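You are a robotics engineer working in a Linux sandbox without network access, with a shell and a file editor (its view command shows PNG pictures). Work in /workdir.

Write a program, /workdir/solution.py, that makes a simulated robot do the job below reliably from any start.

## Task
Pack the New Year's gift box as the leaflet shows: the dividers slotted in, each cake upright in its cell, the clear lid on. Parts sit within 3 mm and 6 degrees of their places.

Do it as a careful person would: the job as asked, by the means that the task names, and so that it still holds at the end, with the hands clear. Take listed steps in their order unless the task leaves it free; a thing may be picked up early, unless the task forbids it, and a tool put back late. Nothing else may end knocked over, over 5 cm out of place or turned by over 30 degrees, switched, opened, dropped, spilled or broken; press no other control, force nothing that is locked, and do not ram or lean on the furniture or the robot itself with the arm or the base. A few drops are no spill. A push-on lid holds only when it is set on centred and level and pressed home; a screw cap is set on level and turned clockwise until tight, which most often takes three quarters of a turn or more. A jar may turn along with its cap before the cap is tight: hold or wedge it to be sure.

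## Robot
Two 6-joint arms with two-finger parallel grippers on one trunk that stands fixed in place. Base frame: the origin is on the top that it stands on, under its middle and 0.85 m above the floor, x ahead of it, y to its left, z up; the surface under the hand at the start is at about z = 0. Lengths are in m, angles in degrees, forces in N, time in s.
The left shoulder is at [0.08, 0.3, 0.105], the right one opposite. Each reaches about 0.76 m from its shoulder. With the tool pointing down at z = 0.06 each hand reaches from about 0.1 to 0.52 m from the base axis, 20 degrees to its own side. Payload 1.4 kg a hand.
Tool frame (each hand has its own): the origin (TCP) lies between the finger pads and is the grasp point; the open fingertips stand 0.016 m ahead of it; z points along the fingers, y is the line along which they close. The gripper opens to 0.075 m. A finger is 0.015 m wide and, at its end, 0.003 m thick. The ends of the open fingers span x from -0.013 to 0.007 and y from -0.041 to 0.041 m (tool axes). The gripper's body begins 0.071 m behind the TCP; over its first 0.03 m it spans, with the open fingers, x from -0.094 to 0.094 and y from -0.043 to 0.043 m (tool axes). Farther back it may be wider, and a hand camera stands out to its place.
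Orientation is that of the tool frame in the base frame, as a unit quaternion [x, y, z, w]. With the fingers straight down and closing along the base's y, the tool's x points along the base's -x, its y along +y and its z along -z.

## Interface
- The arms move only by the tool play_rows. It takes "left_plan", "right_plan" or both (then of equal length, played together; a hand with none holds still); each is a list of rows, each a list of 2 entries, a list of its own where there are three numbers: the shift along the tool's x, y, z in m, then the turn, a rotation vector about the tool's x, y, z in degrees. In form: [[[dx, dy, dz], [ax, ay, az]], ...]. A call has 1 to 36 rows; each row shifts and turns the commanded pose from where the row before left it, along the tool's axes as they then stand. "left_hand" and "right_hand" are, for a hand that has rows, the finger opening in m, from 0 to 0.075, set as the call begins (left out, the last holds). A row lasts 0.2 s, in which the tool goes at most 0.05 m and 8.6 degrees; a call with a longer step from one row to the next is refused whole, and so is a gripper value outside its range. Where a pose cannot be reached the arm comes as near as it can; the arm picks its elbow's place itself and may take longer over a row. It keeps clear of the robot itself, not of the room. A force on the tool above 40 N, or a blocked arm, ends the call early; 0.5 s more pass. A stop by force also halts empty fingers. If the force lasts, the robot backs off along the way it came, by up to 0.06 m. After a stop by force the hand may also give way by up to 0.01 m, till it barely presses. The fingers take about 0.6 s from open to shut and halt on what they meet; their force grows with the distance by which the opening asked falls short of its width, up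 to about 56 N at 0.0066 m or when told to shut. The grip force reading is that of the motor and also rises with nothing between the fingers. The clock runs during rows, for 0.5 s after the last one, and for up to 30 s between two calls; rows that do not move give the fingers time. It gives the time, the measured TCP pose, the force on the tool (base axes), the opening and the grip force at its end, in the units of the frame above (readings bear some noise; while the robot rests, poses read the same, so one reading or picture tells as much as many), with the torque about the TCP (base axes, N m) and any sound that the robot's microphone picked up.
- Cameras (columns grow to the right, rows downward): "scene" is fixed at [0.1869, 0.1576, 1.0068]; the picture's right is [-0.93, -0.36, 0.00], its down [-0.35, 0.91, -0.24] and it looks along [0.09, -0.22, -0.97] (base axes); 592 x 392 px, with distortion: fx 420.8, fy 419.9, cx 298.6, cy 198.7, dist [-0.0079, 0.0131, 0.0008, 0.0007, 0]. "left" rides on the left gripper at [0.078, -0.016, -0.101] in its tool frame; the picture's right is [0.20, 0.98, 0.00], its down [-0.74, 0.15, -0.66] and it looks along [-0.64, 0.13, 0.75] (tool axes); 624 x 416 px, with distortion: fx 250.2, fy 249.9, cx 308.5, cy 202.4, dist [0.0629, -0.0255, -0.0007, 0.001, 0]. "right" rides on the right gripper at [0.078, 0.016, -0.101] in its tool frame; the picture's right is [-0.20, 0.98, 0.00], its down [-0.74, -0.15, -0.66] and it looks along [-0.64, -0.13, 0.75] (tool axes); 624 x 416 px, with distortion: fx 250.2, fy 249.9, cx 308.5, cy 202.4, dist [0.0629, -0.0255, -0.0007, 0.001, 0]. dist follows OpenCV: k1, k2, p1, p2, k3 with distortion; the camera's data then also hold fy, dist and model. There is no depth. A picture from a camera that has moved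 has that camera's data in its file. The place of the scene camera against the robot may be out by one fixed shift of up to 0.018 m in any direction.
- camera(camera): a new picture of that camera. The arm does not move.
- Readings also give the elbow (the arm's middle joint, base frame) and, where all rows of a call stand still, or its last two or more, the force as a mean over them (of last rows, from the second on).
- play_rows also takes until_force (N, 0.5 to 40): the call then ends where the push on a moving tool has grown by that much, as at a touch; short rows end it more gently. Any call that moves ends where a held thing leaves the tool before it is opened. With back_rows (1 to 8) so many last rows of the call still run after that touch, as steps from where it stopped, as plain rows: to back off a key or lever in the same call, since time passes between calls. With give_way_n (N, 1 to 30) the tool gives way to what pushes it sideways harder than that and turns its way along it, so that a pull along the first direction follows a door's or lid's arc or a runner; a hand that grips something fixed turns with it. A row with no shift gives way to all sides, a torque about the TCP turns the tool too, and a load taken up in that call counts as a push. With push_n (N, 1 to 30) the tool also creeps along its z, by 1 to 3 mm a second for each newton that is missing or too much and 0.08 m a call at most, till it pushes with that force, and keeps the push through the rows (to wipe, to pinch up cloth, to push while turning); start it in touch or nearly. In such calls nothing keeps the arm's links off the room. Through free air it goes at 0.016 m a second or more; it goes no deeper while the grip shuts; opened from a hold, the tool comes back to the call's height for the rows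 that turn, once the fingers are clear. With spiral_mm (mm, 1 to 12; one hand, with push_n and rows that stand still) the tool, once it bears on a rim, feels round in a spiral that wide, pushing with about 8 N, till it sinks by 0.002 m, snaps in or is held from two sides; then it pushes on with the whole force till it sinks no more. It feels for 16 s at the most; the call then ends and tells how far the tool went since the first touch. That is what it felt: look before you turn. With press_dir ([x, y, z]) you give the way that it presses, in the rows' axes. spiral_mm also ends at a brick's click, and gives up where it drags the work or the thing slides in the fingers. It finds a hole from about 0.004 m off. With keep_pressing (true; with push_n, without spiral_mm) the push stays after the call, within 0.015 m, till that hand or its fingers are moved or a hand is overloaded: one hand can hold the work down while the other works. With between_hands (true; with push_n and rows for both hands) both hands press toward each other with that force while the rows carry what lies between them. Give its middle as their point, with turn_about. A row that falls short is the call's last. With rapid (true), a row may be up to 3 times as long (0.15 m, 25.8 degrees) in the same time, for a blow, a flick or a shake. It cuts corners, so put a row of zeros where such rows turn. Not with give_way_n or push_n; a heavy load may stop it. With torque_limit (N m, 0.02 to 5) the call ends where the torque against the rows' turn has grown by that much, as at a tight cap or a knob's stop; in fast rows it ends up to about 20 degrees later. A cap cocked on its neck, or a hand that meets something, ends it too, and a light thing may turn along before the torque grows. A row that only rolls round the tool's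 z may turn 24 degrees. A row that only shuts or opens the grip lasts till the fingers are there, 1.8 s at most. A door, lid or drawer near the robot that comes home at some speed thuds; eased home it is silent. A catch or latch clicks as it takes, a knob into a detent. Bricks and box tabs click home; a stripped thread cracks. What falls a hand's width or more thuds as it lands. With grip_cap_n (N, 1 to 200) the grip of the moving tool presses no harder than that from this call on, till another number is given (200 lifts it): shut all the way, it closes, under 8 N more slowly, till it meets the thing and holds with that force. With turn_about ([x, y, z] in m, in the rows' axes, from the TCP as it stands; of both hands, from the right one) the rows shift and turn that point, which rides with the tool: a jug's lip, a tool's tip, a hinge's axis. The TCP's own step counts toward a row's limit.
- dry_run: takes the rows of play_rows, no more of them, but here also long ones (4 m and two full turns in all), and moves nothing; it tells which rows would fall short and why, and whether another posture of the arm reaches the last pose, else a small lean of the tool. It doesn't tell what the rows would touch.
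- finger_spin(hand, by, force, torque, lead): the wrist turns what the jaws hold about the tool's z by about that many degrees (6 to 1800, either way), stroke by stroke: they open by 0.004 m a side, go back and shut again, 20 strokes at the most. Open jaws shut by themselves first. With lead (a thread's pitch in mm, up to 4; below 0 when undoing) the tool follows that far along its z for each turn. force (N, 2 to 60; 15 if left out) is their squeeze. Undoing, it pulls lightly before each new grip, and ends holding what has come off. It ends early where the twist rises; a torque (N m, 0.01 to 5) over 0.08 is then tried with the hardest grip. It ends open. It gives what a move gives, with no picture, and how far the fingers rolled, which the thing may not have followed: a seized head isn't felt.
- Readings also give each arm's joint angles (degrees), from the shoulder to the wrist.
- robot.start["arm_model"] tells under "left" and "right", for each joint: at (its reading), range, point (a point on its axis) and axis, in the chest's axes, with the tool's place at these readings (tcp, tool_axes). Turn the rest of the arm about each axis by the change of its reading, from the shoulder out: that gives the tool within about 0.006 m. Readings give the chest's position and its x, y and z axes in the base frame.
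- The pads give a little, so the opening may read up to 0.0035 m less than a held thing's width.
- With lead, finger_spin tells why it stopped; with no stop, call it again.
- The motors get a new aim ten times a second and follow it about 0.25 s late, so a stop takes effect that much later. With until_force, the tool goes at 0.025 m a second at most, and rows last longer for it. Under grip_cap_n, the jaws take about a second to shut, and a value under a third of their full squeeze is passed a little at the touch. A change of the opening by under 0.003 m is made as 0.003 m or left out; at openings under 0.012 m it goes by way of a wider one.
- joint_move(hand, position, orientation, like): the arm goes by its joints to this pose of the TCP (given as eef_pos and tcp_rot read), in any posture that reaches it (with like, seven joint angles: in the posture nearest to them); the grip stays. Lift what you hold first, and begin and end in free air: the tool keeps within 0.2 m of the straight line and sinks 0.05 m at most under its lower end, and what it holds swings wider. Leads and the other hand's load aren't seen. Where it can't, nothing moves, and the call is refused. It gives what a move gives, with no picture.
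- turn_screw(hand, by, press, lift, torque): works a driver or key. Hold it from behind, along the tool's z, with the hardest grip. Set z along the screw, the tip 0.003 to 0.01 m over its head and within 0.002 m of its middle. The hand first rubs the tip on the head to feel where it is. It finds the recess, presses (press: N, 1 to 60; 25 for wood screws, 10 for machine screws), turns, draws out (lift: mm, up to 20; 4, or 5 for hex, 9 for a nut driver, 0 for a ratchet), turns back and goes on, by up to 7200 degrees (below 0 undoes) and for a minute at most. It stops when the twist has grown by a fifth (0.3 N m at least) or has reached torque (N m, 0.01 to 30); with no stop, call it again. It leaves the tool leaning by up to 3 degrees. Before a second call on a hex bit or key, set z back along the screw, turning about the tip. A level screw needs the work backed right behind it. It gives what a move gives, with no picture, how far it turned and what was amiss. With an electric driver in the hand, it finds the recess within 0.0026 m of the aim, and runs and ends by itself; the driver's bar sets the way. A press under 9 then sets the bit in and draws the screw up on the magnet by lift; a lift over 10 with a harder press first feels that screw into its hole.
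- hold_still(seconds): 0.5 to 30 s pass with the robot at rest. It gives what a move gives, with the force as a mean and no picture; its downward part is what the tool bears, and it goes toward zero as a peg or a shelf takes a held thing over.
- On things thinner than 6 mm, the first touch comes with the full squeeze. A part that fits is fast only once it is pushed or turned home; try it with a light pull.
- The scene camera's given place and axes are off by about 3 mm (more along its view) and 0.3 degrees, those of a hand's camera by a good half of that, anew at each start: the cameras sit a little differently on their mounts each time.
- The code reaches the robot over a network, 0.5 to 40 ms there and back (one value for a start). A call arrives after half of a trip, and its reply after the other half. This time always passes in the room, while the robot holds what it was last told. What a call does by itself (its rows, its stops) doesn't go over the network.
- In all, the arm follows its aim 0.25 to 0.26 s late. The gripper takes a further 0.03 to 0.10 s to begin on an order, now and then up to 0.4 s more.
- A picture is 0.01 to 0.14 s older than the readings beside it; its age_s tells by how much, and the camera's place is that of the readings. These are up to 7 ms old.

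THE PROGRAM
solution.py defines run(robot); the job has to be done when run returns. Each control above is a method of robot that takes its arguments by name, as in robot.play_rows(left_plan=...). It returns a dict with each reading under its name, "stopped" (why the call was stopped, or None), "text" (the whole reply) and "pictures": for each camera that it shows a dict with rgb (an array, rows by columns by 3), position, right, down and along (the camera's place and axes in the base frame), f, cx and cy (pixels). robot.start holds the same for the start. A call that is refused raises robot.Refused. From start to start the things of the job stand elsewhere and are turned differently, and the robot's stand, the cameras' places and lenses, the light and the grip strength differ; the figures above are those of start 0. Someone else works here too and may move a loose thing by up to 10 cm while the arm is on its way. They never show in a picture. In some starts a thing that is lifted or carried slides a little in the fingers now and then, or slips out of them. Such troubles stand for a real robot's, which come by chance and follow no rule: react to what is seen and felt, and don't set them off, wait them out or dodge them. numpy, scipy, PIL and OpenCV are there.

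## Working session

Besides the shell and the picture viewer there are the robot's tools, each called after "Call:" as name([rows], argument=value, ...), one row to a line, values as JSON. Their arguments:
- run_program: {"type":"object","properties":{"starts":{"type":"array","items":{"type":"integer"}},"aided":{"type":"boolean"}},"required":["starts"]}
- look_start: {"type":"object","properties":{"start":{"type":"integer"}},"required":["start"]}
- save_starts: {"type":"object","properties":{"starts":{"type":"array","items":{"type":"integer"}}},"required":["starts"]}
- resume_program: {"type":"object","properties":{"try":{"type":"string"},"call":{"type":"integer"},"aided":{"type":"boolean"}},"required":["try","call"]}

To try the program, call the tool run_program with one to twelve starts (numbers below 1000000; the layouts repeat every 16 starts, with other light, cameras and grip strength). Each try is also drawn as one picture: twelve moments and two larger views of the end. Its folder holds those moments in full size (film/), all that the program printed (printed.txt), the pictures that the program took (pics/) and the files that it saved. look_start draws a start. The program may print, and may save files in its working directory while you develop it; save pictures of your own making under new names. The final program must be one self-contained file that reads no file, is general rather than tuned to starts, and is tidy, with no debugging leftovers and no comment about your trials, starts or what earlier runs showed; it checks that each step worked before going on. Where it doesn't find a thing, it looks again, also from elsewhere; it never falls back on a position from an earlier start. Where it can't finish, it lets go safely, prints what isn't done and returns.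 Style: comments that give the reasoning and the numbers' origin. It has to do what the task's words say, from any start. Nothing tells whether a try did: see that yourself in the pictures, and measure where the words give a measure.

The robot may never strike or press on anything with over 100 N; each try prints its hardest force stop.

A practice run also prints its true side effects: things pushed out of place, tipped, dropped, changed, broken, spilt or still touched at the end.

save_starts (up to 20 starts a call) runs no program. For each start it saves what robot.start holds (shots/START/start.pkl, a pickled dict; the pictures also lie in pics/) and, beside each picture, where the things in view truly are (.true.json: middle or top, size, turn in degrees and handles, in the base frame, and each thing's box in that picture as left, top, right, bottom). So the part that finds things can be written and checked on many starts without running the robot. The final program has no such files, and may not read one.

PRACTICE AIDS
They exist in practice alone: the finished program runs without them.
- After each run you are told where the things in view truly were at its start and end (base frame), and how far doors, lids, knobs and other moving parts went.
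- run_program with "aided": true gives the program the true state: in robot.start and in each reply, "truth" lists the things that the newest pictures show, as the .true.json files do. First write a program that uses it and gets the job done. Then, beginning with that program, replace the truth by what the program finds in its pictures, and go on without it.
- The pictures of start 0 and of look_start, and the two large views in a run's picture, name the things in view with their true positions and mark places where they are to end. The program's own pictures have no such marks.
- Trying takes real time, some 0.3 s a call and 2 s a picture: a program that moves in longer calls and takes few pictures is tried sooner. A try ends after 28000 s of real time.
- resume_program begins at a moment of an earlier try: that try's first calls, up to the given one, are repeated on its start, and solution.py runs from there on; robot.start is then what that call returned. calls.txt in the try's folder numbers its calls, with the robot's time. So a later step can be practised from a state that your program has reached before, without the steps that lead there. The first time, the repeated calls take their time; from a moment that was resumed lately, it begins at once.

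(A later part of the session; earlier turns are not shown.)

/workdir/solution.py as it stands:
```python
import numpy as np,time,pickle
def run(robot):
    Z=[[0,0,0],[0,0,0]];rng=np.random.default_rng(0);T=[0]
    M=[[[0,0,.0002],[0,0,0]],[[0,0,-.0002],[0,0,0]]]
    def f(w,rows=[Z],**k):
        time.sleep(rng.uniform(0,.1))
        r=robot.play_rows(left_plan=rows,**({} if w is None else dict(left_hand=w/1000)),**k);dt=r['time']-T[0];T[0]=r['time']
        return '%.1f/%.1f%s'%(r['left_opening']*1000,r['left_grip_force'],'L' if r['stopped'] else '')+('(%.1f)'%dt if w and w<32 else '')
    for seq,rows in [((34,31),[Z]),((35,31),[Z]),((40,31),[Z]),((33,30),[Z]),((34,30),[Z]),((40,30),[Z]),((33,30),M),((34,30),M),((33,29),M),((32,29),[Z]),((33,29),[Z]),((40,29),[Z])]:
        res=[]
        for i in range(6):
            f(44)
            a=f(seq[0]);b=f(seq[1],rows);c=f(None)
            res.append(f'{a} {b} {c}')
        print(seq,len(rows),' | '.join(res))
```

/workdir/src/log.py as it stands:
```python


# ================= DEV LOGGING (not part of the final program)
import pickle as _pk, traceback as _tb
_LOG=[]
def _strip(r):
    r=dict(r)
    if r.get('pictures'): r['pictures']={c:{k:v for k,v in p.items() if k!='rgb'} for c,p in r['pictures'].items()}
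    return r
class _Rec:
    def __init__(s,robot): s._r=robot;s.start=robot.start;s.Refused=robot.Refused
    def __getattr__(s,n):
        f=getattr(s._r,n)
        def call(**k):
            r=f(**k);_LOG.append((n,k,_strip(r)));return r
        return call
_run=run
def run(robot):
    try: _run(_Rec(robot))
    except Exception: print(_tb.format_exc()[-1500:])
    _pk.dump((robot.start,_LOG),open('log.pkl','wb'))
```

```bash
cd /workdir && cat build.sh && wc -l src/*.py && cat src/p1.py src/p2.py
```

```text
#!/bin/sh
# build.sh [final | HOOK]
cd /workdir/src; cat p1.py p2.py p3.py p4.py p5.py > ../solution.py
[ -f "../dev/hook_$1.py" ] && cat "../dev/hook_$1.py" >> ../solution.py
[ "$1" = final ] || cat log.py >> ../solution.py; python3 -m py_compile ../solution.py
   21 src/log.py
  113 src/p1.py
  304 src/p2.py
  320 src/p3.py
  153 src/p4.py
  489 src/p5.py
 1400 total
"""Pack the New Year's gift box: long divider, short dividers, cakes, lid.

The scene camera tells roughly where things are.  The joint readings are off by
up to 2 cm and 6 degrees, so each arm learns its own error from what its hand
camera sees of the box, and every grasp and every placing is aimed from close
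by, by fitting the outlines of the things to that camera's picture.

Lengths are in mm and angles in degrees throughout; only the calls to the robot
are in m.  A pose is a 4 x 4 matrix.  A thing's frame lies in the middle of its
foot, with z up.
"""
from itertools import product
from typing import NamedTuple

import cv2
import numpy as np
from scipy.ndimage import correlate1d, gaussian_filter1d
from scipy.spatial.transform import Rotation


class Unfinished(Exception):
    """The job cannot be carried on."""


# ---------------------------------------------------------------- geometry

def rigid(shift=(0, 0, 0), turn=(0, 0, 0)):
    """The pose with this shift and this rotation vector."""
    pose = np.eye(4)
    pose[:3, :3] = cv2.Rodrigues(np.radians(np.array(turn, float)))[0]
    pose[:3, 3] = shift
    return pose


def nudge(six):
    return rigid(six[:3], six[3:])


def six_of(pose):
    """Shift and rotation vector of a pose: the inverse of nudge."""
    turn = Rotation.from_matrix(pose[:3, :3]).as_rotvec(degrees=True)
    return np.r_[pose[:3, 3], turn]


def inverse(pose):
    back = np.eye(4)
    back[:3, :3] = pose[:3, :3].T
    back[:3, 3] = -pose[:3, :3].T @ pose[:3, 3]
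    return back


def moved(pose, points):
    return np.asarray(points, float) @ pose[:3, :3].T + pose[:3, 3]


def upright(place, yaw=0.0):
    return rigid(place, (0, 0, yaw))


def raised(pose, height):
    return rigid((0, 0, height)) @ pose


def yaw_of(pose):
    return np.degrees(np.arctan2(pose[1, 0], pose[0, 0]))


def wrapped(angle, period=360):
    return (angle + period / 2) % period - period / 2


def spread(*sigmas):
    """The covariance of independent errors of these sizes."""
    return np.diag(np.square(np.array(sigmas, float)))


def slopes(function, at, step=1e-3):
    """The value of a vector function and its derivatives, by differences."""
    value = function(at)
    columns = [function(at + step * unit) - value for unit in np.eye(len(at))]
    return value, np.array(columns).T / step


def dots(start, end, pitch=4.0):
    """Points about pitch apart along a line, without its two ends."""
    start, end = np.array(start, float), np.array(end, float)
    count = max(1, round(np.linalg.norm(end - start) / pitch))
    return start + np.outer((np.arange(count) + 0.5) / count, end - start)


def prism(face, depth, pitch=4.0):
    """Points along the edges of a flat polygon swept through the vector depth."""
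    face = np.array(face, float)
    points = [face, face + depth]
    for corner, following in zip(face, np.roll(face, -1, 0)):
        side = dots(corner, following, pitch)
        points += [side, side + depth, dots(corner, corner + depth, pitch)]
    return np.vstack(points)


def rectangle(half_x, half_y, z):
    return np.array([(half_x, half_y, z), (-half_x, half_y, z),
                     (-half_x, -half_y, z), (half_x, -half_y, z)], float)


def lathe(profile):
    """Points on a round body, from (radius, z) pairs up its side."""
    profile = np.array(profile, float)
    rings = np.vstack([profile] + [dots(a, b) for a, b in zip(profile, profile[1:])])
    angles = np.radians(np.arange(0, 360, 6))
    return np.array([(r * np.cos(a), r * np.sin(a), z) for r, z in rings for a in angles])


# ---------------------------------------------------------------- pictures

# Colours in the plane of (R - G, G - B) / brightness, read off the pictures:
# the hue, the distances from it at which the likeness starts to fall and is
# gone, and the saturations between which the likeness rises from 0 to 1.
COLOURS = {
    "box": (-4, 12, 22, 0.02, 0.20),
    "ribbon": (-2, 10, 20, 0.30, 0.55),
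    "gold": (68, 14, 24, 0.02, 0.18),
    "green": (114, 14, 28, 0.02, 0.24),
    "pink": (-15, 5, 14, 0.02, 0.17),
    "brown": (20, 10, 20, 0.02, 0.12),
}


class Picture:
    """One camera picture, with its lens and the camera's reported pose."""

    def __init__(self, data):
        rgb = np.array(data["rgb"], np.float32)
        # Tray, counter and gripper are grey: they give the camera's colour cast.
        high, low = rgb.max(2), rgb.min(2)
        grey = rgb[(high - low < 0.25 * high) & (low > 30) & (high < 240)]
        if len(grey):
            rgb /= np.median(grey / grey.mean(1, keepdims=True), 0)
        self.rgb = rgb
        self.rows, self.columns = rgb.shape[:2]
        red, green, blue = cv2.GaussianBlur(rgb, (0, 0), 0.7).transpose(2, 0, 1)
        total = red + green + blue + 30  # the 30 calms the grain of dark parts
        self.hue = np.degrees(np.arctan2(green - blue, red - green))
        self.saturation = np.hypot(red - green, green - blue) / total
        self.light = np.log(rgb.max(2) + 15)
        self.focal = np.array([data["f"], data.get("fy", data["f"])])
        self.centre = np.array([data["cx"], data["cy"]])
        self.distortion = np.array(data.get("dist", np.zeros(5)))
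        axes = np.array([data["right"], data["down"], data["along"]]).T
        self.pose = rigid(1000 * np.array(data["position"]),
                          Rotation.from_matrix(axes).as_rotvec(degrees=True))
        self.hidden = np.zeros(rgb.shape[:2], np.uint8)
        self.likenesses = {}

    def likeness(self, colour):
        """For each pixel, from 0 to 1, how much it has this colour."""
        if colour not in self.likenesses:
            hue, near, far, pale, full = COLOURS[colour]
            by_hue = (far - abs(wrapped(self.hue - hue))) / (far - near)
            by_saturation = (self.saturation - pale) / (full - pale)
            likeness = by_hue.clip(0, 1) * by_saturation.clip(0, 1)
            if colour == "brown":
                # Where gold borders on red, their mix makes a thin brown line.
                likeness = cv2.morphologyEx(likeness, cv2.MORPH_OPEN, np.ones((3, 3)))
            self.likenesses[colour] = likeness
        return self.likenesses[colour]

    def project(self, points):
        """Pixels of points that are given in the camera's frame."""
        depth = np.maximum(points[..., 2], 10)
        x, y = points[..., 0] / depth, points[..., 1] / depth
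        k1, k2, p1, p2, k3 = self.distortion
        r2 = np.minimum(x * x + y * y, 2.6)  # the lens model ends at the corners
        radial = 1 + r2 * (k1 + r2 * (k2 + r2 * k3))
        bent = [x * radial + 2 * p1 * x * y + p2 * (r2 + 2 * x * x),
                y * radial + 2 * p2 * x * y + p1 * (r2 + 2 * y * y)]
        return np.stack(bent, -1) * self.focal + self.centre

    def normals(self, points, tangents):
        """Pixels of points on edges, and the edges' unit normals there."""
        pixels = self.project(points)
        along = self.project(points + 0.1 * tangents) - pixels
        along /= np.linalg.norm(along, axis=1, keepdims=True) + 1e-12
        return pixels, np.c_[along[:, 1], -along[:, 0]]

    def covering(self, pieces, margin=2):
        """A mask of what convex pieces (camera frame) cover, margin px wider."""
        mask = np.zeros_like(self.hidden)
        for piece in pieces:
            pixels = self.project(piece).clip(-3000, 3000).round().astype(np.int32)
            cv2.fillConvexPoly(mask, cv2.convexHull(pixels), 1)
        return cv2.dilate(mask, np.ones((2 * margin + 1,) * 2, np.uint8))

    def shows(self, pixels, hidden):
        """Which pixels lie in the picture and outside the mask hidden."""
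        u, v = pixels.round().astype(int).T
        inside = (u > 3) & (u < self.columns - 4) & (v > 3) & (v < self.rows - 4)
        inside[inside] = hidden[v[inside], u[inside]] == 0
        return inside

    def find_edges(self, field, pixels, normals, span, least):
        """Seek along each normal, within span px, an edge at which field falls.

        Returns the places, and whether it falls by more than least there.
        """
        steps = np.arange(-span - 4, span + 4.01, 0.5)
        lines = pixels[:, None] + normals[:, None] * steps[:, None]
        aside = normals[:, None, ::-1] * (-1, 1)
        levels, colours = (np.mean([sampled(image, lines + k * aside) for k in (-1, 0, 1)], 0)
                           for image in (field, self.rgb))
        # Glare and shade blur a likeness by some px.  So its fall, from 3 px
        # before to 3 px behind, only picks among the steps in the plain colours.
        fall = correlate1d(levels, -np.sign(np.arange(-6, 7)) / 6, axis=1)
        step = np.linalg.norm(gaussian_filter1d(colours, 1.5, axis=1, order=1), axis=2)
        peaks = (step >= np.roll(step, 1, 1)) & (step >= np.roll(step, -1, 1)) & (step > 0.5)
        # Of two edges that are alike, the nearer one is the likelier.
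        nearness = (abs(steps) <= span + 0.5) * (1 - 0.3 * np.square(steps / (span + 2)))
        rank = peaks * (fall > least) * fall * step ** 0.4 * nearness
        best = 1 + rank[:, 1:-1].argmax(1)
        before, at, after = (step[np.arange(len(best)), best + k] for k in (-1, 0, 1))
        vertex = (before - after) / (2 * (before - 2 * at + after) - 1e-9)
        offset = steps[best] + 0.5 * vertex.clip(-1, 1)
        return pixels + normals * offset[:, None], rank.max(1) > 0


def sampled(image, pixels):
    return cv2.remap(image, pixels.astype(np.float32), None, cv2.INTER_LINEAR,
                     borderMode=cv2.BORDER_REPLICATE)


# ---------------------------------------------------------------- shapes

class Shape:
    """A body of one colour, as convex pieces given by points on their edges."""

    def __init__(self, colour, pieces):
        self.colour = colour
        self.pieces = pieces
        self.points = np.vstack(pieces)

    def squeezed(self, share):
        return Shape(self.colour, [piece * (1, share, 1) for piece in self.pieces])

    def seen_from(self, pose):
        return [moved(pose, piece) for piece in self.pieces]

    def outline(self, picture, pose):
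        """The points on the outline at pose (camera frame), their pixels and normals."""
        flats, hulls = [], []
        for piece in self.seen_from(pose):
            flat = piece[:, :2] / np.maximum(piece[:, 2:], 10)
            corners = flat[cv2.convexHull(flat.astype(np.float32), returnPoints=False)[:, 0]]
            sides = np.roll(corners, -1, 0) - corners
            sides /= np.linalg.norm(sides, axis=1, keepdims=True) + 1e-12
            outward = np.c_[sides[:, 1], -sides[:, 0]]
            flats.append(flat)
            hulls.append((outward, (outward * corners).sum(1)))
        points, tangents = [], []
        for piece, flat, (outward, reach) in zip(self.pieces, flats, hulls):
            beyond = flat @ outward.T - reach
            on_hull = beyond.max(1) > -1e-4
            normal = outward[beyond.argmax(1)][on_hull]
            # An edge is part of the outline if no piece lies 2 px outside of it.
            probes = flat[on_hull] + normal * 2 / picture.focal
            free = np.all([(probes @ n.T - d).max(1) > 0 for n, d in hulls], 0)
            points.append(piece[on_hull][free])
            tangents.append(normal[free] @ [(0, 1, 0), (-1, 0, 0)])
        points = np.vstack(points)
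        return points, *picture.normals(moved(pose, points), np.vstack(tangents))

    def edge_sets(self, picture, pose, span):
        """What to seek: (points, pixels, normals, field, least fall per px)."""
        yield *self.outline(picture, pose), picture.likeness(self.colour), 0.08


class BoxShape(Shape):
    """The box: walls 3 thick and 27 high on a flange, 176 x 88 inside."""

    def __init__(self):
        super().__init__("box", [prism(rectangle(47, 91, 7), (0, 0, 20)),
                                 prism(rectangle(52.3, 96.3, 0.8), (0, 0, 6.2))])
        corners = rectangle(44, 88, 27)
        sides = [dots(a, b)[1:-1] for a, b in zip(corners, np.roll(corners, -1, 0))]
        self.inner = np.vstack(sides)
        self.inner_along = np.vstack([np.gradient(side, axis=0) / 4 for side in sides])

    def edge_sets(self, picture, pose, span):
        points, pixels, normals = self.outline(picture, pose)
        # Wooden brackets, 25 long, cover the flange at its corners.
        bare = (points[:, 2] > 26) | (abs(points[:, 0]) < 28) | (abs(points[:, 1]) < 70)
        yield points[bare], pixels[bare], normals[bare], picture.likeness("box"), 0.08
        if span < 5:
            # The walls' top is a light band.  Its inner edge can be told from
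            # the outer one where the band is over 3 px wide.
            along = self.inner_along
            pixels, normals = picture.normals(moved(pose, self.inner), along @ pose[:3, :3].T)
            outer = picture.project(moved(pose, self.inner + 3 * np.cross(along, (0, 0, 1))))
            wide = ((pixels - outer) * normals).sum(1) > 3
            yield self.inner[wide], pixels[wide], normals[wide], picture.light, 0.04


class FingerShape:
    """The edges of the wide open fingers that their own camera sees against the room."""

    # Ends of those edges in the tool frame, with y counted from the finger's
    # inner face; measured in the hand cameras' pictures.
    TIP, KNEE, ROOT = (6.81, 2.81, 15.89), (6.99, 7.45, -11.1), (6.89, 25.42, -54)
    BACK = (3.99, 0.31, 17.38), (-6.59, -0.4, 13.54), (-49, 2.14, -33.89)

    def __init__(self, mount):
        edges = [(self.KNEE, self.TIP), (self.ROOT, self.KNEE), self.BACK[:2], self.BACK[1:]]
        points, tangents = [], []
        for side in (1, -1):
            for start, end in edges:
                line = (dots(start, end, 3.5)[1:-1] + (0, 37.5, 0)) * (1, side, 1)
                along = np.subtract(start, end) * (side, 1, side)
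                points.append(line)
                tangents.append(np.tile(along / np.linalg.norm(along), (len(line), 1)))
        # Kept in the frame of the reported camera, whose error is what is fitted.
        self.points = moved(inverse(mount), np.vstack(points))
        self.tangents = np.vstack(tangents) @ mount[:3, :3]

    def edge_sets(self, picture, pose, span):
        edges = picture.normals(moved(pose, self.points), self.tangents @ pose[:3, :3].T)
        yield self.points, *edges, -picture.light, 0.05


def card_shape(length, slotted):
    """A card 27 high and 2 thick along x; its corners are cut off at the slots' level."""
    end, plain = length / 2, 27 - slotted
    cut = slotted + np.sign(plain - slotted) * 3
    face = [(end, -1, plain), (-end, -1, plain), (-end, -1, cut), (2 - end, -1, slotted),
            (end - 2, -1, slotted), (end, -1, cut)]
    return Shape("gold", [prism(face, (0, 2, 0), 2.5)])


def cup_cake_shape(colour):
    return Shape(colour, [lathe([(14.75, 0), (16.8, 25), (14.8, 33.9)])])


class LidShape(Shape):
    """The lid is clear; what shows is the ribbon round its middle, and the bow."""

    def __init__(self):
        top = prism(rectangle(51.5, 9.1, 47.9), (0, 0, 0.3), 3)
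        bow = lathe([(13.2, 48.2), (14.5, 61.7), (10.5, 64.3)])[::2]
        sides = [prism(rectangle(0.15, 9.1, 0) + (x, 0, 0), (0, 0, 48.2), 3) for x in (-51.5, 51.5)]
        super().__init__("ribbon", [top, bow, *sides])
        # Down the walls the ribbon shows from outside only.
        self.views = [Shape("ribbon", [top, bow, *side]) for side in (sides[:1], [], sides[1:])]

    def outline(self, picture, pose):
        return self.views[np.digitize(inverse(pose)[0, 3], (-51.5, 51.5))].outline(picture, pose)


BOX = BoxShape()


class Fit:
    """The pose (camera frame) at which a shape's edges best meet a picture's.

    guess and covariance, the latter for a nudge in the shape's own frame, say
    what was known before.  The edges are first sought as far off as that
    allows, then in ever narrower spans.  Results: pose, change (the nudge from
    guess), covariance, due (edge points that should show), met (those that
    do, within a pixel).
    """

    def __init__(self, picture, shape, guess, covariance, hidden=0):
        hidden = picture.hidden | hidden
        self.change, self.covariance = np.zeros(6), covariance
        self.pose, self.due, self.met = guess, 0, 0
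        prior = np.linalg.inv(covariance)
        sample = shape.points[::len(shape.points) // 20]
        _, motion = slopes(lambda x: picture.project(moved(guess @ nudge(x), sample)).ravel(),
                           self.change)
        doubt = np.sqrt(np.percentile(np.sum(motion @ covariance * motion, 1), 75))
        for span in [s for s in (30, 16, 8) if s < 4 * doubt] + [4, 2.5, 2]:
            points, normals, found, due = self.measure(picture, shape, span, hidden)
            if len(points) < 6:
                self.met = 0
                return

            def misses(change):
                pixels = picture.project(moved(guess @ nudge(change), points))
                return ((pixels - found) * normals).sum(1)

            # Single points are good to 0.2 px, but err alike along an edge, so
            # each counts as 1 px.  Cauchy weights fade out the wrong ones.
            scale = max(0.5, span / 4)
            for _ in range(4):
                miss, slope = slopes(misses, self.change)
                weighted = slope.T / (4 * (scale ** 2 + miss ** 2))
                self.covariance = np.linalg.inv(weighted @ slope + prior)
                self.change = self.change - self.covariance @ (weighted @ miss + prior @ self.change)
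            self.pose = guess @ nudge(self.change)
            self.due, self.met = due, int(np.sum(abs(misses(self.change)) < 1))

    def measure(self, picture, shape, span, hidden):
        parts, due = [(np.zeros((0, 3)), np.zeros((0, 2)), np.zeros((0, 2)))], 0
        for points, pixels, normals, field, least in shape.edge_sets(picture, self.pose, span):
            shown = picture.shows(pixels, hidden)
            due += shown.sum()
            if shown.any():
                found, clear = picture.find_edges(field, pixels[shown], normals[shown], span, least)
                clear &= picture.shows(found, hidden)
                parts.append((points[shown][clear], normals[shown][clear], found[clear]))
        return *(np.vstack(part) for part in zip(*parts)), due

    @property
    def share(self):
        return self.met / max(self.due, 1)

    def good(self, count, share):
        return self.met >= count and self.share >= share
```

```bash
cd /workdir && cat src/p3.py src/p4.py
```

```text
# ---------------------------------------------------------------- the arms

JOINTS = [0, 1, 3, 4, 5, 6]  # the third of the seven readings is a fixed dummy
WIDE = 75  # the full opening

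# How far a joint's command must lead it before friction lets it move, and half
# the play of its gear (weight keeps shoulder and elbow on one flank); both
# measured by stepping the joints to and fro.
FRICTION = np.array([0.4, 1.0, 0.9, 0.67, 0.6, 0.6])
SAG = np.array([0, -0.12, -0.11, -0.04, 0, 0])  # the lead that the arm's weight asks for
PLAY = np.array([0.17, 0, 0, 0.17, 0.17, 0.17])
# Steps smaller than this move the tool by under 0.3 mm, and friction would
# spoil more than they mend.
LEAST_STEP = np.array([0.04, 0.05, 0.05, 0.1, 0.12, 0.2])

# Likely sizes of the terms of a joint's error, in the order of Arm.true_pose:
# what wanders from move to move, play, zero, four waves of the gear, and the
# bending that comes with the angle of each joint (per 100 degrees).
JOINT_DOUBTS = [0.1, 0.06, 2.5] + [0.35] * 4 + [0.4] * 6
# The same for the hand on the wrist, and for the scene camera's place, which
# sets the frame that things are found in.
HAND_DOUBTS = [1.5, 1.5, 1.5, 0.15, 0.15, 0.15]
FRAME_DOUBTS = [10, 10, 2, 0.05, 0.05, 0.5]
TERMS = 6 * len(JOINT_DOUBTS)


class Halted(Exception):
    """The robot ended a move early: a knock, or the load left the fingers."""


class Arm:
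    """One arm, moved to true poses through a Kalman filter over its errors."""

    def __init__(self, robot, side):
        self.robot, self.side = robot, side
        start = robot.start
        model = start["arm_model"][side]
        chest = np.array(start["chest position"])
        axes = np.array(model["axis"])[JOINTS]
        self.axes = axes / np.linalg.norm(axes, axis=1, keepdims=True)
        self.pivots = 1000 * (np.array(model["point"])[JOINTS] + chest)
        self.home = np.array(model["at"])[JOINTS]
        self.limits = np.array(model["range"])[JOINTS].T
        turn = Rotation.from_matrix(np.array(model["tool_axes"]).T).as_rotvec(degrees=True)
        self.home_pose = rigid(1000 * (model["tcp"] + chest), turn)

        self.errors = np.zeros(TERMS + 12)
        self.errors[1:TERMS:len(JOINT_DOUBTS)] = -PLAY
        self.covariance = spread(*JOINT_DOUBTS * 6, *HAND_DOUBTS, *FRAME_DOUBTS)
        self.angles = self.home
        self.flanks = np.zeros(6)  # where each gear stands in its play, -1 to 1
        self.leads = np.array([SAG - FRICTION, SAG + FRICTION])  # going down, going up
        self.command = self.home
        self.in_step = True  # whether self.command is what the robot holds
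        self.opening, self.squeeze = 1000 * start[side + "_opening"], 0

        # The camera sits some 2 mm off its stated place; the fingers in its
        # picture show by how much.
        picture = Picture(start["pictures"][side])
        self.mount = inverse(self.home_pose) @ picture.pose
        self.mount_covariance = spread(2, 2, 2, 0.17, 0.17, 0.17)
        self.place_camera(picture)

    def place_camera(self, picture):
        fit = Fit(picture, FingerShape(self.mount), np.eye(4), self.mount_covariance)
        if fit.good(30, 0.6):
            self.mount = self.mount @ inverse(fit.pose)
            self.mount_covariance = fit.covariance

    # -- kinematics

    def chain(self, angles):
        """The tool's pose at these joint angles, and its motion per degree of each."""
        pose, axes, pivots = np.eye(4), [], []
        for axis, pivot, turn in zip(self.axes, self.pivots, angles - self.home):
            axes.append(pose[:3, :3] @ axis)
            pivots.append(moved(pose, pivot))
            step = rigid(turn=axis * turn)
            step[:3, 3] = pivot - step[:3, :3] @ pivot
            pose = pose @ step
        pose = pose @ self.home_pose
        shifts = np.radians(np.cross(axes, pose[:3, 3] - np.array(pivots)))
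        return pose, np.hstack([shifts, axes]).T

    def true_pose(self, angles, errors=None):
        """Where the tool truly is when the joints read angles; as chain."""
        errors = self.errors if errors is None else errors
        phase = np.radians(angles)
        terms = np.c_[np.ones(6), self.flanks, np.ones(6), np.sin(phase), np.cos(phase),
                      np.sin(2 * phase), np.cos(2 * phase),
                      np.tile((angles - self.home) / 100, (6, 1))]
        pose, motion = self.chain(angles + (terms * errors[:TERMS].reshape(6, -1)).sum(1))
        return nudge(errors[-6:]) @ pose @ nudge(errors[-12:-6]), motion

    @property
    def pose(self):
        return self.true_pose(self.angles)[0]

    @property
    def camera(self):
        return self.pose @ self.mount

    def solve(self, goal, angles=None, margin=2.0, model=None):
        """The readings at which the tool is at goal, and how far it falls short.

        The joints stay margin inside their ranges, which leaves room for the
        command's lead.  At a joint's end it is mostly the tilt that gives.
        """
        angles = self.angles if angles is None else angles
        low, high = self.limits[0] + margin, self.limits[1] - margin
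        for _ in range(25):
            pose, motion = (model or self.true_pose)(angles)
            miss = np.r_[goal[:3, 3] - pose[:3, 3], six_of(goal @ inverse(pose))[3:]]
            step = np.linalg.solve(motion.T @ motion + 1e-3 * np.eye(6), motion.T @ miss)
            stuck = (angles >= high) & (step > 0) | (angles <= low) & (step < 0)
            if stuck.any():
                step = np.linalg.lstsq(motion * ~stuck, miss, rcond=1e-3)[0]
            angles = np.clip(angles + step / max(1, abs(step).max() / 20), low, high)
            if abs(step).max() < 0.003:
                break
        return angles, np.linalg.norm(miss)

    def elbow_bend(self, goal, margin=5.0):
        """The elbow's angle with the tool at goal (14 is straight); 0 if out of reach."""
        # Upper arm and forearm are 516 long; they end 47 beside the tool's axis, 240 back.
        wrist = moved(goal, (0, 0, -240)) - self.pivots[0] * (1, 1, 0)
        if np.hypot(np.linalg.norm(wrist[:2]), wrist[2] - self.pivots[1, 2]) > 530:
            return 0
        angles = np.r_[self.bearing(goal[:3, 3]), self.home[1:]]
        angles, short = self.solve(goal, angles, margin)
        return angles[2] if short < 0.5 else 0

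    def bearing(self, place):
        """The direction from the arm's foot to a place."""
        x, y = place[:2] - self.pivots[0, :2]
        return np.degrees(np.arctan2(y, x))

    # -- learning its errors

    def expect(self, pose):
        """A pose in the camera's frame, and how it is nudged by each of the errors."""
        def seen(errors):
            return inverse(self.true_pose(self.angles, errors)[0] @ self.mount) @ pose

        guess = seen(self.errors)
        return guess, slopes(lambda errors: six_of(inverse(guess) @ seen(errors)), self.errors)[1]

    def sight(self, picture, shape, pose, hidden):
        """Correct the errors by a picture of a shape that stands at a known pose."""
        guess, slope = self.expect(pose)
        before = slope @ self.covariance @ slope.T
        fit = Fit(picture, shape, guess, before, hidden)
        # 40 is far beyond the 22 that six honest errors pass once in 1000 times.
        if not fit.good(35, 0.55) or fit.change @ np.linalg.solve(before, fit.change) > 40:
            return False
        gain = self.covariance @ slope.T @ np.linalg.inv(before)
        for _ in range(3):
            self.errors = self.errors + gain @ six_of(inverse(pose) @ self.camera @ fit.pose)
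        self.covariance = self.covariance - gain @ (before - fit.covariance) @ gain.T
        return True

    def wander(self, travel):
        """Forget the wandering part of the errors as the joints travel."""
        places = np.arange(0, TERMS, len(JOINT_DOUBTS))
        kept = np.ones(len(self.errors))
        kept[places] = np.exp(-(abs(travel) + 0.5) / 4)
        self.errors = self.errors * kept
        self.covariance = self.covariance * np.outer(kept, kept)
        self.covariance[places, places] += JOINT_DOUBTS[0] ** 2 * (1 - kept[places] ** 2)

    # -- moving

    def read(self, reply, turning_points=(), expected=None):
        """Take in a reply's readings, after a move by way of these joint angles."""
        turn = Rotation.from_quat(reply[self.side + "_tcp_rot"]).as_rotvec(degrees=True)
        pose = rigid(1000 * np.array(reply[self.side + "_eef_pos"]), turn)
        # The pose reads finer than the joint angles do.
        coarse = np.array(reply[self.side + "_joint angles"])[JOINTS]
        angles = self.solve(pose, coarse, -5, self.chain)[0]
        self.wander(angles - self.angles)
        for point in [point + angles - expected for point in turning_points] + [angles]:
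            self.flanks = np.clip(self.flanks + (point - self.angles) / PLAY.max(), -1, 1)
            self.angles = point
        self.opening = 1000 * reply[self.side + "_opening"]
        self.squeeze = reply[self.side + "_grip_force"]

    def play(self, commands, **options):
        """Play rows through these joint commands; returns the last reply."""
        rows, pose = [], self.chain(self.command)[0]
        for command in commands:
            goal = self.chain(command)[0]
            whole = six_of(inverse(pose) @ goal)
            # A row may go 50 mm and 8.6 degrees.
            parts = 1 + int(max(np.linalg.norm(whole[:3]) / 48, np.linalg.norm(whole[3:]) / 8.3))
            for left in range(parts, 0, -1):
                row = six_of(inverse(pose) @ goal) / left
                rows.append([(row[:3] / 1000).tolist(), row[3:].tolist()])
                pose = pose @ nudge(row)
        self.command = commands[-1]
        for first in range(0, len(rows), 36):
            reply = self.robot.play_rows(**{self.side + "_plan": rows[first:first + 36]}, **options)
            if reply["stopped"] or "out of reach" in reply["text"]:
                self.read(reply)
                self.command, self.in_step = self.angles, False
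                raise Halted(reply["stopped"] or "out of reach")
        return reply

    def turn_joints(self, aims, pace=40, opening=None, touching=False):
        """Turn the joints through these angles, the tool at most pace mm a row.

        Each leg is straight in the joints, so each joint turns one way and its
        friction and play can be taken up, in a row of its own, before it starts.
        A joint that is to stay gets no lead: then friction holds it against
        the 0.8 mm or so by which the robot's aim scatters.
        """
        commands, stops = [self.command], []
        at = reading = self.angles
        for aim in aims:
            travel = np.where(abs(aim - at) < LEAST_STEP, 0, aim - at)
            way = np.sign(travel)
            taken_up = at + PLAY * abs(way) * (way - self.flanks)
            ready, done = (angles + self.lead(way, angles) for angles in (taken_up, taken_up + travel))
            if abs(ready - commands[-1]).max() > 0.3:
                commands.append(ready)
            leg = six_of(inverse(self.chain(at)[0]) @ self.chain(at + travel)[0])
            length = max(np.linalg.norm(leg[:3]), 5.5 * np.linalg.norm(leg[3:]))
            count = 1 + int(1.5 * length / pace)  # the eased leg's top speed is 1.5 its mean
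            for share in np.arange(1, count + 1) / count:
                commands.append(ready + (done - ready) * share ** 2 * (3 - 2 * share))
            at = at + travel
            reading = np.where(way, taken_up + travel, reading)
            stops.append(reading)
        options = {} if opening is None else {self.side + "_hand": opening / 1000}
        commands = np.clip(commands[1:] + commands[-1:], *(self.limits + [[0.2], [-0.2]]))
        self.read(self.play(commands, **options), stops[:-1], reading)
        if not touching:
            # Friction differs from robot to robot; a joint that stuck needs more at once.
            surprise = self.command - self.angles - self.lead(way, self.angles)
            stuck = (surprise * way > 0.7 * abs(travel)) & (abs(travel) > 0.2)
            gain = np.where(stuck, 0.5, 0.12 * (abs(travel) > 0.5))
            self.leads += (way == [[-1], [1]]) * gain * surprise.clip(-0.6, 0.6)

    def lead(self, way, angles):
        """How far the command must lead joints that turn this way (-1, 0 or 1)."""
        down, up = self.leads
        # The shoulder's friction grows with its load: a sixth per 100 mm of reach.
        wrist = moved(self.chain(angles)[0], (0, 0, -200))
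        load = 1 + (np.linalg.norm(wrist[:2] - self.pivots[0, :2]) - 300) / 600
        return (up + down) / 2 + way * (up - down) / 2 * (1, load, 1, 1, 1, 1)

    def go(self, *goals, **how):
        """Move the tool through true poses."""
        aims = [self.angles]
        for goal in goals:
            aims.append(self.solve(goal, aims[-1])[0])
        self.turn_joints(aims[1:], **how)

    def trim(self, point, shift, turn):
        """Shift a point that rides with the tool sideways, and turn it about the upright.

        The wrist alone does this, as it slips less than shoulder and elbow do;
        the price is a tilt of 0.3 degrees per mm.
        """
        pose, motion = self.true_pose(self.angles)
        turns = motion[3:, 3:].T
        shifts = motion[:3, 3:].T + np.radians(np.cross(turns, point - pose[:3, 3]))
        travel = np.linalg.solve(np.c_[shifts[:, :2], turns[:, 2]].T, np.r_[shift[:2], turn])
        self.turn_joints([self.angles + np.r_[0, 0, 0, travel]])

    def set_fingers(self, opening, force=200):
        options = {self.side + "_hand": min(opening, WIDE) / 1000, "grip_cap_n": force}
        try:
            self.read(self.play([self.command], **options))
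        except Halted:
            pass  # a soft cake that yields is taken for a lost one; the squeeze will tell

    def pinch(self, opening):
        """Close the fingers to an opening and no farther.

        Their aim never changes by under 3, so a long stroke may end 1.5 beyond
        its goal; one of 3 to 4.5 cannot.
        """
        for _ in range(5):
            self.set_fingers(opening + 3.6)
            if 2.8 < self.opening - opening < 4.4:
                break
            self.set_fingers(opening + 8)
        self.set_fingers(opening)

    def get_in_step(self):
        """After a halt the robot's command is unknown: set it anew.  Needs free air."""
        if not self.in_step:
            pose = self.chain(self.angles)[0]
            self.command, self.in_step = self.angles, True
            self.read(self.robot.joint_move(
                hand=self.side, position=(pose[:3, 3] / 1000).tolist(),
                orientation=Rotation.from_matrix(pose[:3, :3]).as_quat().tolist(),
                like=np.insert(self.angles, 2, 0).tolist()))

    # -- the hand

    def picture(self):
        """A picture from the hand's camera, with the hand itself marked as hidden."""
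        picture = Picture(self.robot.camera(camera=self.side)["pictures"][self.side])
        pieces = [moved(inverse(self.mount), piece) for piece in hand_pieces(self.opening)]
        picture.hidden = picture.covering(pieces, 3)
        picture.hidden[345:] = 1  # the gripper's body fills the rows below
        return picture


def hand_pieces(opening):
    """Convex pieces round the fingers and the rail that they ride on (tool frame)."""
    knee = [(7, 0, -11), (7, 7.5, -11), (-28, 0, -11), (-28, 7.5, -11)]
    tip = knee + [(7, 0, 16), (7, 3, 16), (-7, 0, 14), (-7, 3, 14)]
    root = knee + [(7, 0, -70), (7, 26, -54), (7, 26, -70), (-49, 2, -34), (-49, 26, -60)]
    fingers = [(np.array(piece) + (0, opening / 2, 0)) * (1, side, 1)
               for piece in (tip, root) for side in (1, -1)]
    return fingers + [np.array([(x, y, z) for x in (7, -20) for y in (-50, 50) for z in (-62, -100)])]


# ---------------------------------------------------------------- the things

TRAY = 11  # height of the tray's top, which everything stands on
FLOOR = 5  # of the box's floor, and of the flange that the lid stands on, over that


class Kind(NamedTuple):
    """What is known about a kind of part, and how it is handled."""
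    name: str
    shape: Shape
    half: tuple  # its footprint: a rectangle,
    radius: float  # widened by this much all round
    height: float
    grip: tuple  # the point between the pads, in its own frame
    width: float  # the opening at which the pads hold it
    force: float  # the squeeze
    give: float  # by how much the opening shrinks for each N of that
    gape: float  # the opening to come at it with

    @property
    def round(self):
        return self.radius > 0

    @property
    def foot(self):
        return rectangle(*np.add(self.half, 0.7 * self.radius), 0)


def cake_kind(name, shape, give):
    # In its cell a cake stands 11 above the dividers; the fingertips, 5 below
    # the pads' middle, stay over those.  It is held with 3 N; 7 N would dent it.
    return Kind(name, shape, (0, 0), 16.5, 38, (0, 0, 33), 29.1, 3, give, 54)


def divider_kind(name, length, slotted):
    # Held 65 from its near end, that end is right under the camera, and the
    # fingers come down in the middle of a cell.  In the rack the cards are 32 apart.
    return Kind(name, card_shape(length, slotted), (length / 2, 1), 0, 27, (65 - length / 2, 0, 20), 2, 30, 0, 22)


LONG = divider_kind("long divider", 174, 27)
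SHORT = divider_kind("short divider", 86, 0)
GREEN = cake_kind("green tea cake", cup_cake_shape("green"), 0.7)
PINK = cake_kind("strawberry cake", cup_cake_shape("pink"), 0.7)
CANELE = cake_kind("canele", Shape("brown", [lathe([(16.3, 0), (14.2, 31.3), (12.7, 36)])]), 0.18)
LID = Kind("lid", LidShape(), (51.5, 95.5), 0, 66, (0, 0, 58), 28, 10, 0, 56)
GIFT_BOX = Kind("box", BOX, (52.5, 96.5), 0, 43, (0, 0, 0), 0, 0, 0, 0)  # as high as its cakes

# The leaflet's steps: each part and its pose in the box's frame, where x leads
# away from the robot and y to its left.  The cells are 44 apart.
STEPS = (
    [(LONG, upright((0, 0, FLOOR), 90))]
    + [(SHORT, upright((0, y, FLOOR))) for y in (44, 0, -44)]
    + [(kind, upright((22, y, FLOOR)))
       for kind, y in zip((GREEN, CANELE, PINK, CANELE), (66, 22, -22, -66))]
    + [(kind, upright((-22, y, FLOOR)))
       for kind, y in zip((CANELE, PINK, CANELE, GREEN), (66, 22, -22, -66))]
    + [(LID, upright((0, 0, FLOOR)))])

# The box's walls, for what they hide: each along the x of its own frame.
WALLS = [(Shape("box", [prism(rectangle(half, 1.5, 0), (0, 0, 27), 200)]), upright(place, yaw))
         for side in (1, -1)
         for half, place, yaw in ((91, (45.5 * side, 0, 0), 90), (47, (0, 89.5 * side, 0), 0))]

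# The tray, 330 x 500, in the frame of the box that is bracketed to it.
TRAY_LOW, TRAY_HIGH = np.array([-70, -151]), np.array([260, 349])


class Thing:
    def __init__(self, kind, pose):
        self.kind, self.pose = kind, pose

    @property
    def place(self):
        return self.pose[:3, 3]

    def distance(self, points):
        """How far points lie from the footprint, seen from above."""
        outside = abs(moved(inverse(self.pose), points)[..., :2]) - self.kind.half
        return np.linalg.norm(outside.clip(0), axis=-1) - self.kind.radius


class TopView:
    """The scene picture as if seen from straight above, 2 mm to the cell."""

    def __init__(self, picture):
        self.picture = picture
        self.grid = np.stack(np.meshgrid(np.arange(60., 680, 2), np.arange(-460., 460, 2), [0],
                                         indexing="ij"), -1)[:, :, 0]

    def filled(self, colour, heights):
        """For each cell, how far the colour shows at all of these heights above it."""
        picture, layers = self.picture, []
        for height in heights:
            pixels = picture.project(moved(inverse(picture.pose), self.grid + (0, 0, TRAY + height)))
            shown = picture.shows(pixels.reshape(-1, 2), picture.hidden).reshape(pixels.shape[:2])
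            layers.append(sampled(picture.likeness(colour), pixels) * shown)
        return np.min(layers, 0)

    def candidates(self, kind, half, heights, allowed, count):
        """The best poses of a patch of the kind's colour: full inside, bare round it."""
        view = self.filled(kind.shape.colour, heights)
        size = int(np.linalg.norm(half) / 2) + 6
        cells = self.grid[:2 * size + 1, :2 * size + 1] - self.grid[size, size]
        yaws = [0] if kind.round else np.arange(-90, 90, 3)
        scores = []
        for yaw in yaws:
            local = abs(moved(upright((0, 0, 0), -yaw), cells)[..., :2])
            beyond = (np.linalg.norm(local, axis=-1) - half[0] if kind.round
                      else (local - half).max(-1))
            inside, around = beyond < 0, (beyond > 3) & (beyond < 10)
            scores.append(cv2.filter2D(view, -1, inside / inside.sum() - around / around.sum()))
        best, yaws = np.max(scores, 0) * allowed, np.take(yaws, np.argmax(scores, 0))
        for _ in range(count):
            cell = np.unravel_index(best.argmax(), best.shape)
            if best[cell] < 0.4:  # a true patch scores 0.5 to 0.95, the rack's wood 0.3
                return
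            thing = Thing(kind, upright(self.grid[cell] + (0, 0, TRAY), yaws[cell]))
            yield thing
            best = best * (thing.distance(self.grid) > 14)

    def find(self, kind, half, heights, allowed, count):
        """Up to count things of a kind, set exactly by their outlines."""
        things = []
        for thing in self.candidates(kind, np.array(half), heights, allowed, count):
            guess = inverse(self.picture.pose) @ thing.pose
            fit = Fit(self.picture, kind.shape, guess, spread(4, 4, 0.01, 0.01, 0.01, 3))
            thing.pose = upright(moved(thing.pose, fit.change[:3]),
                                 0 if kind.round else yaw_of(thing.pose) + fit.change[5])
            if fit.good(10, 0.4):
                things.append(thing)
        return things

    def box(self):
        boxes = self.find(GIFT_BOX, (50, 94), (3, 22), self.grid[..., 0] < 420, 1)
        return boxes[0] if boxes else None

    def loose_things(self, box, kinds):
        """Those of these parts that stand on the tray; round it, other things look alike."""
        local = moved(inverse(box.pose), self.grid)[..., :2]
        allowed = np.all((local > TRAY_LOW + 12) & (local < TRAY_HIGH - 8), -1)
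        allowed &= box.distance(self.grid) > 5
        things = []
        card, cake = (7, 13, 19, 24), (4, 17, 30)
        for kind, half, heights in (
                (LID, (52, 8), (42,)), (LONG, (87, 3), card), (SHORT, (43, 3), card),
                (GREEN, (15, 15), cake), (PINK, (15, 15), cake), (CANELE, (15, 15), cake)):
            for thing in self.find(kind, half, heights, allowed, kinds.count(kind)):
                things.append(thing)
                allowed = allowed & (thing.distance(self.grid) > 12)
        return things
```

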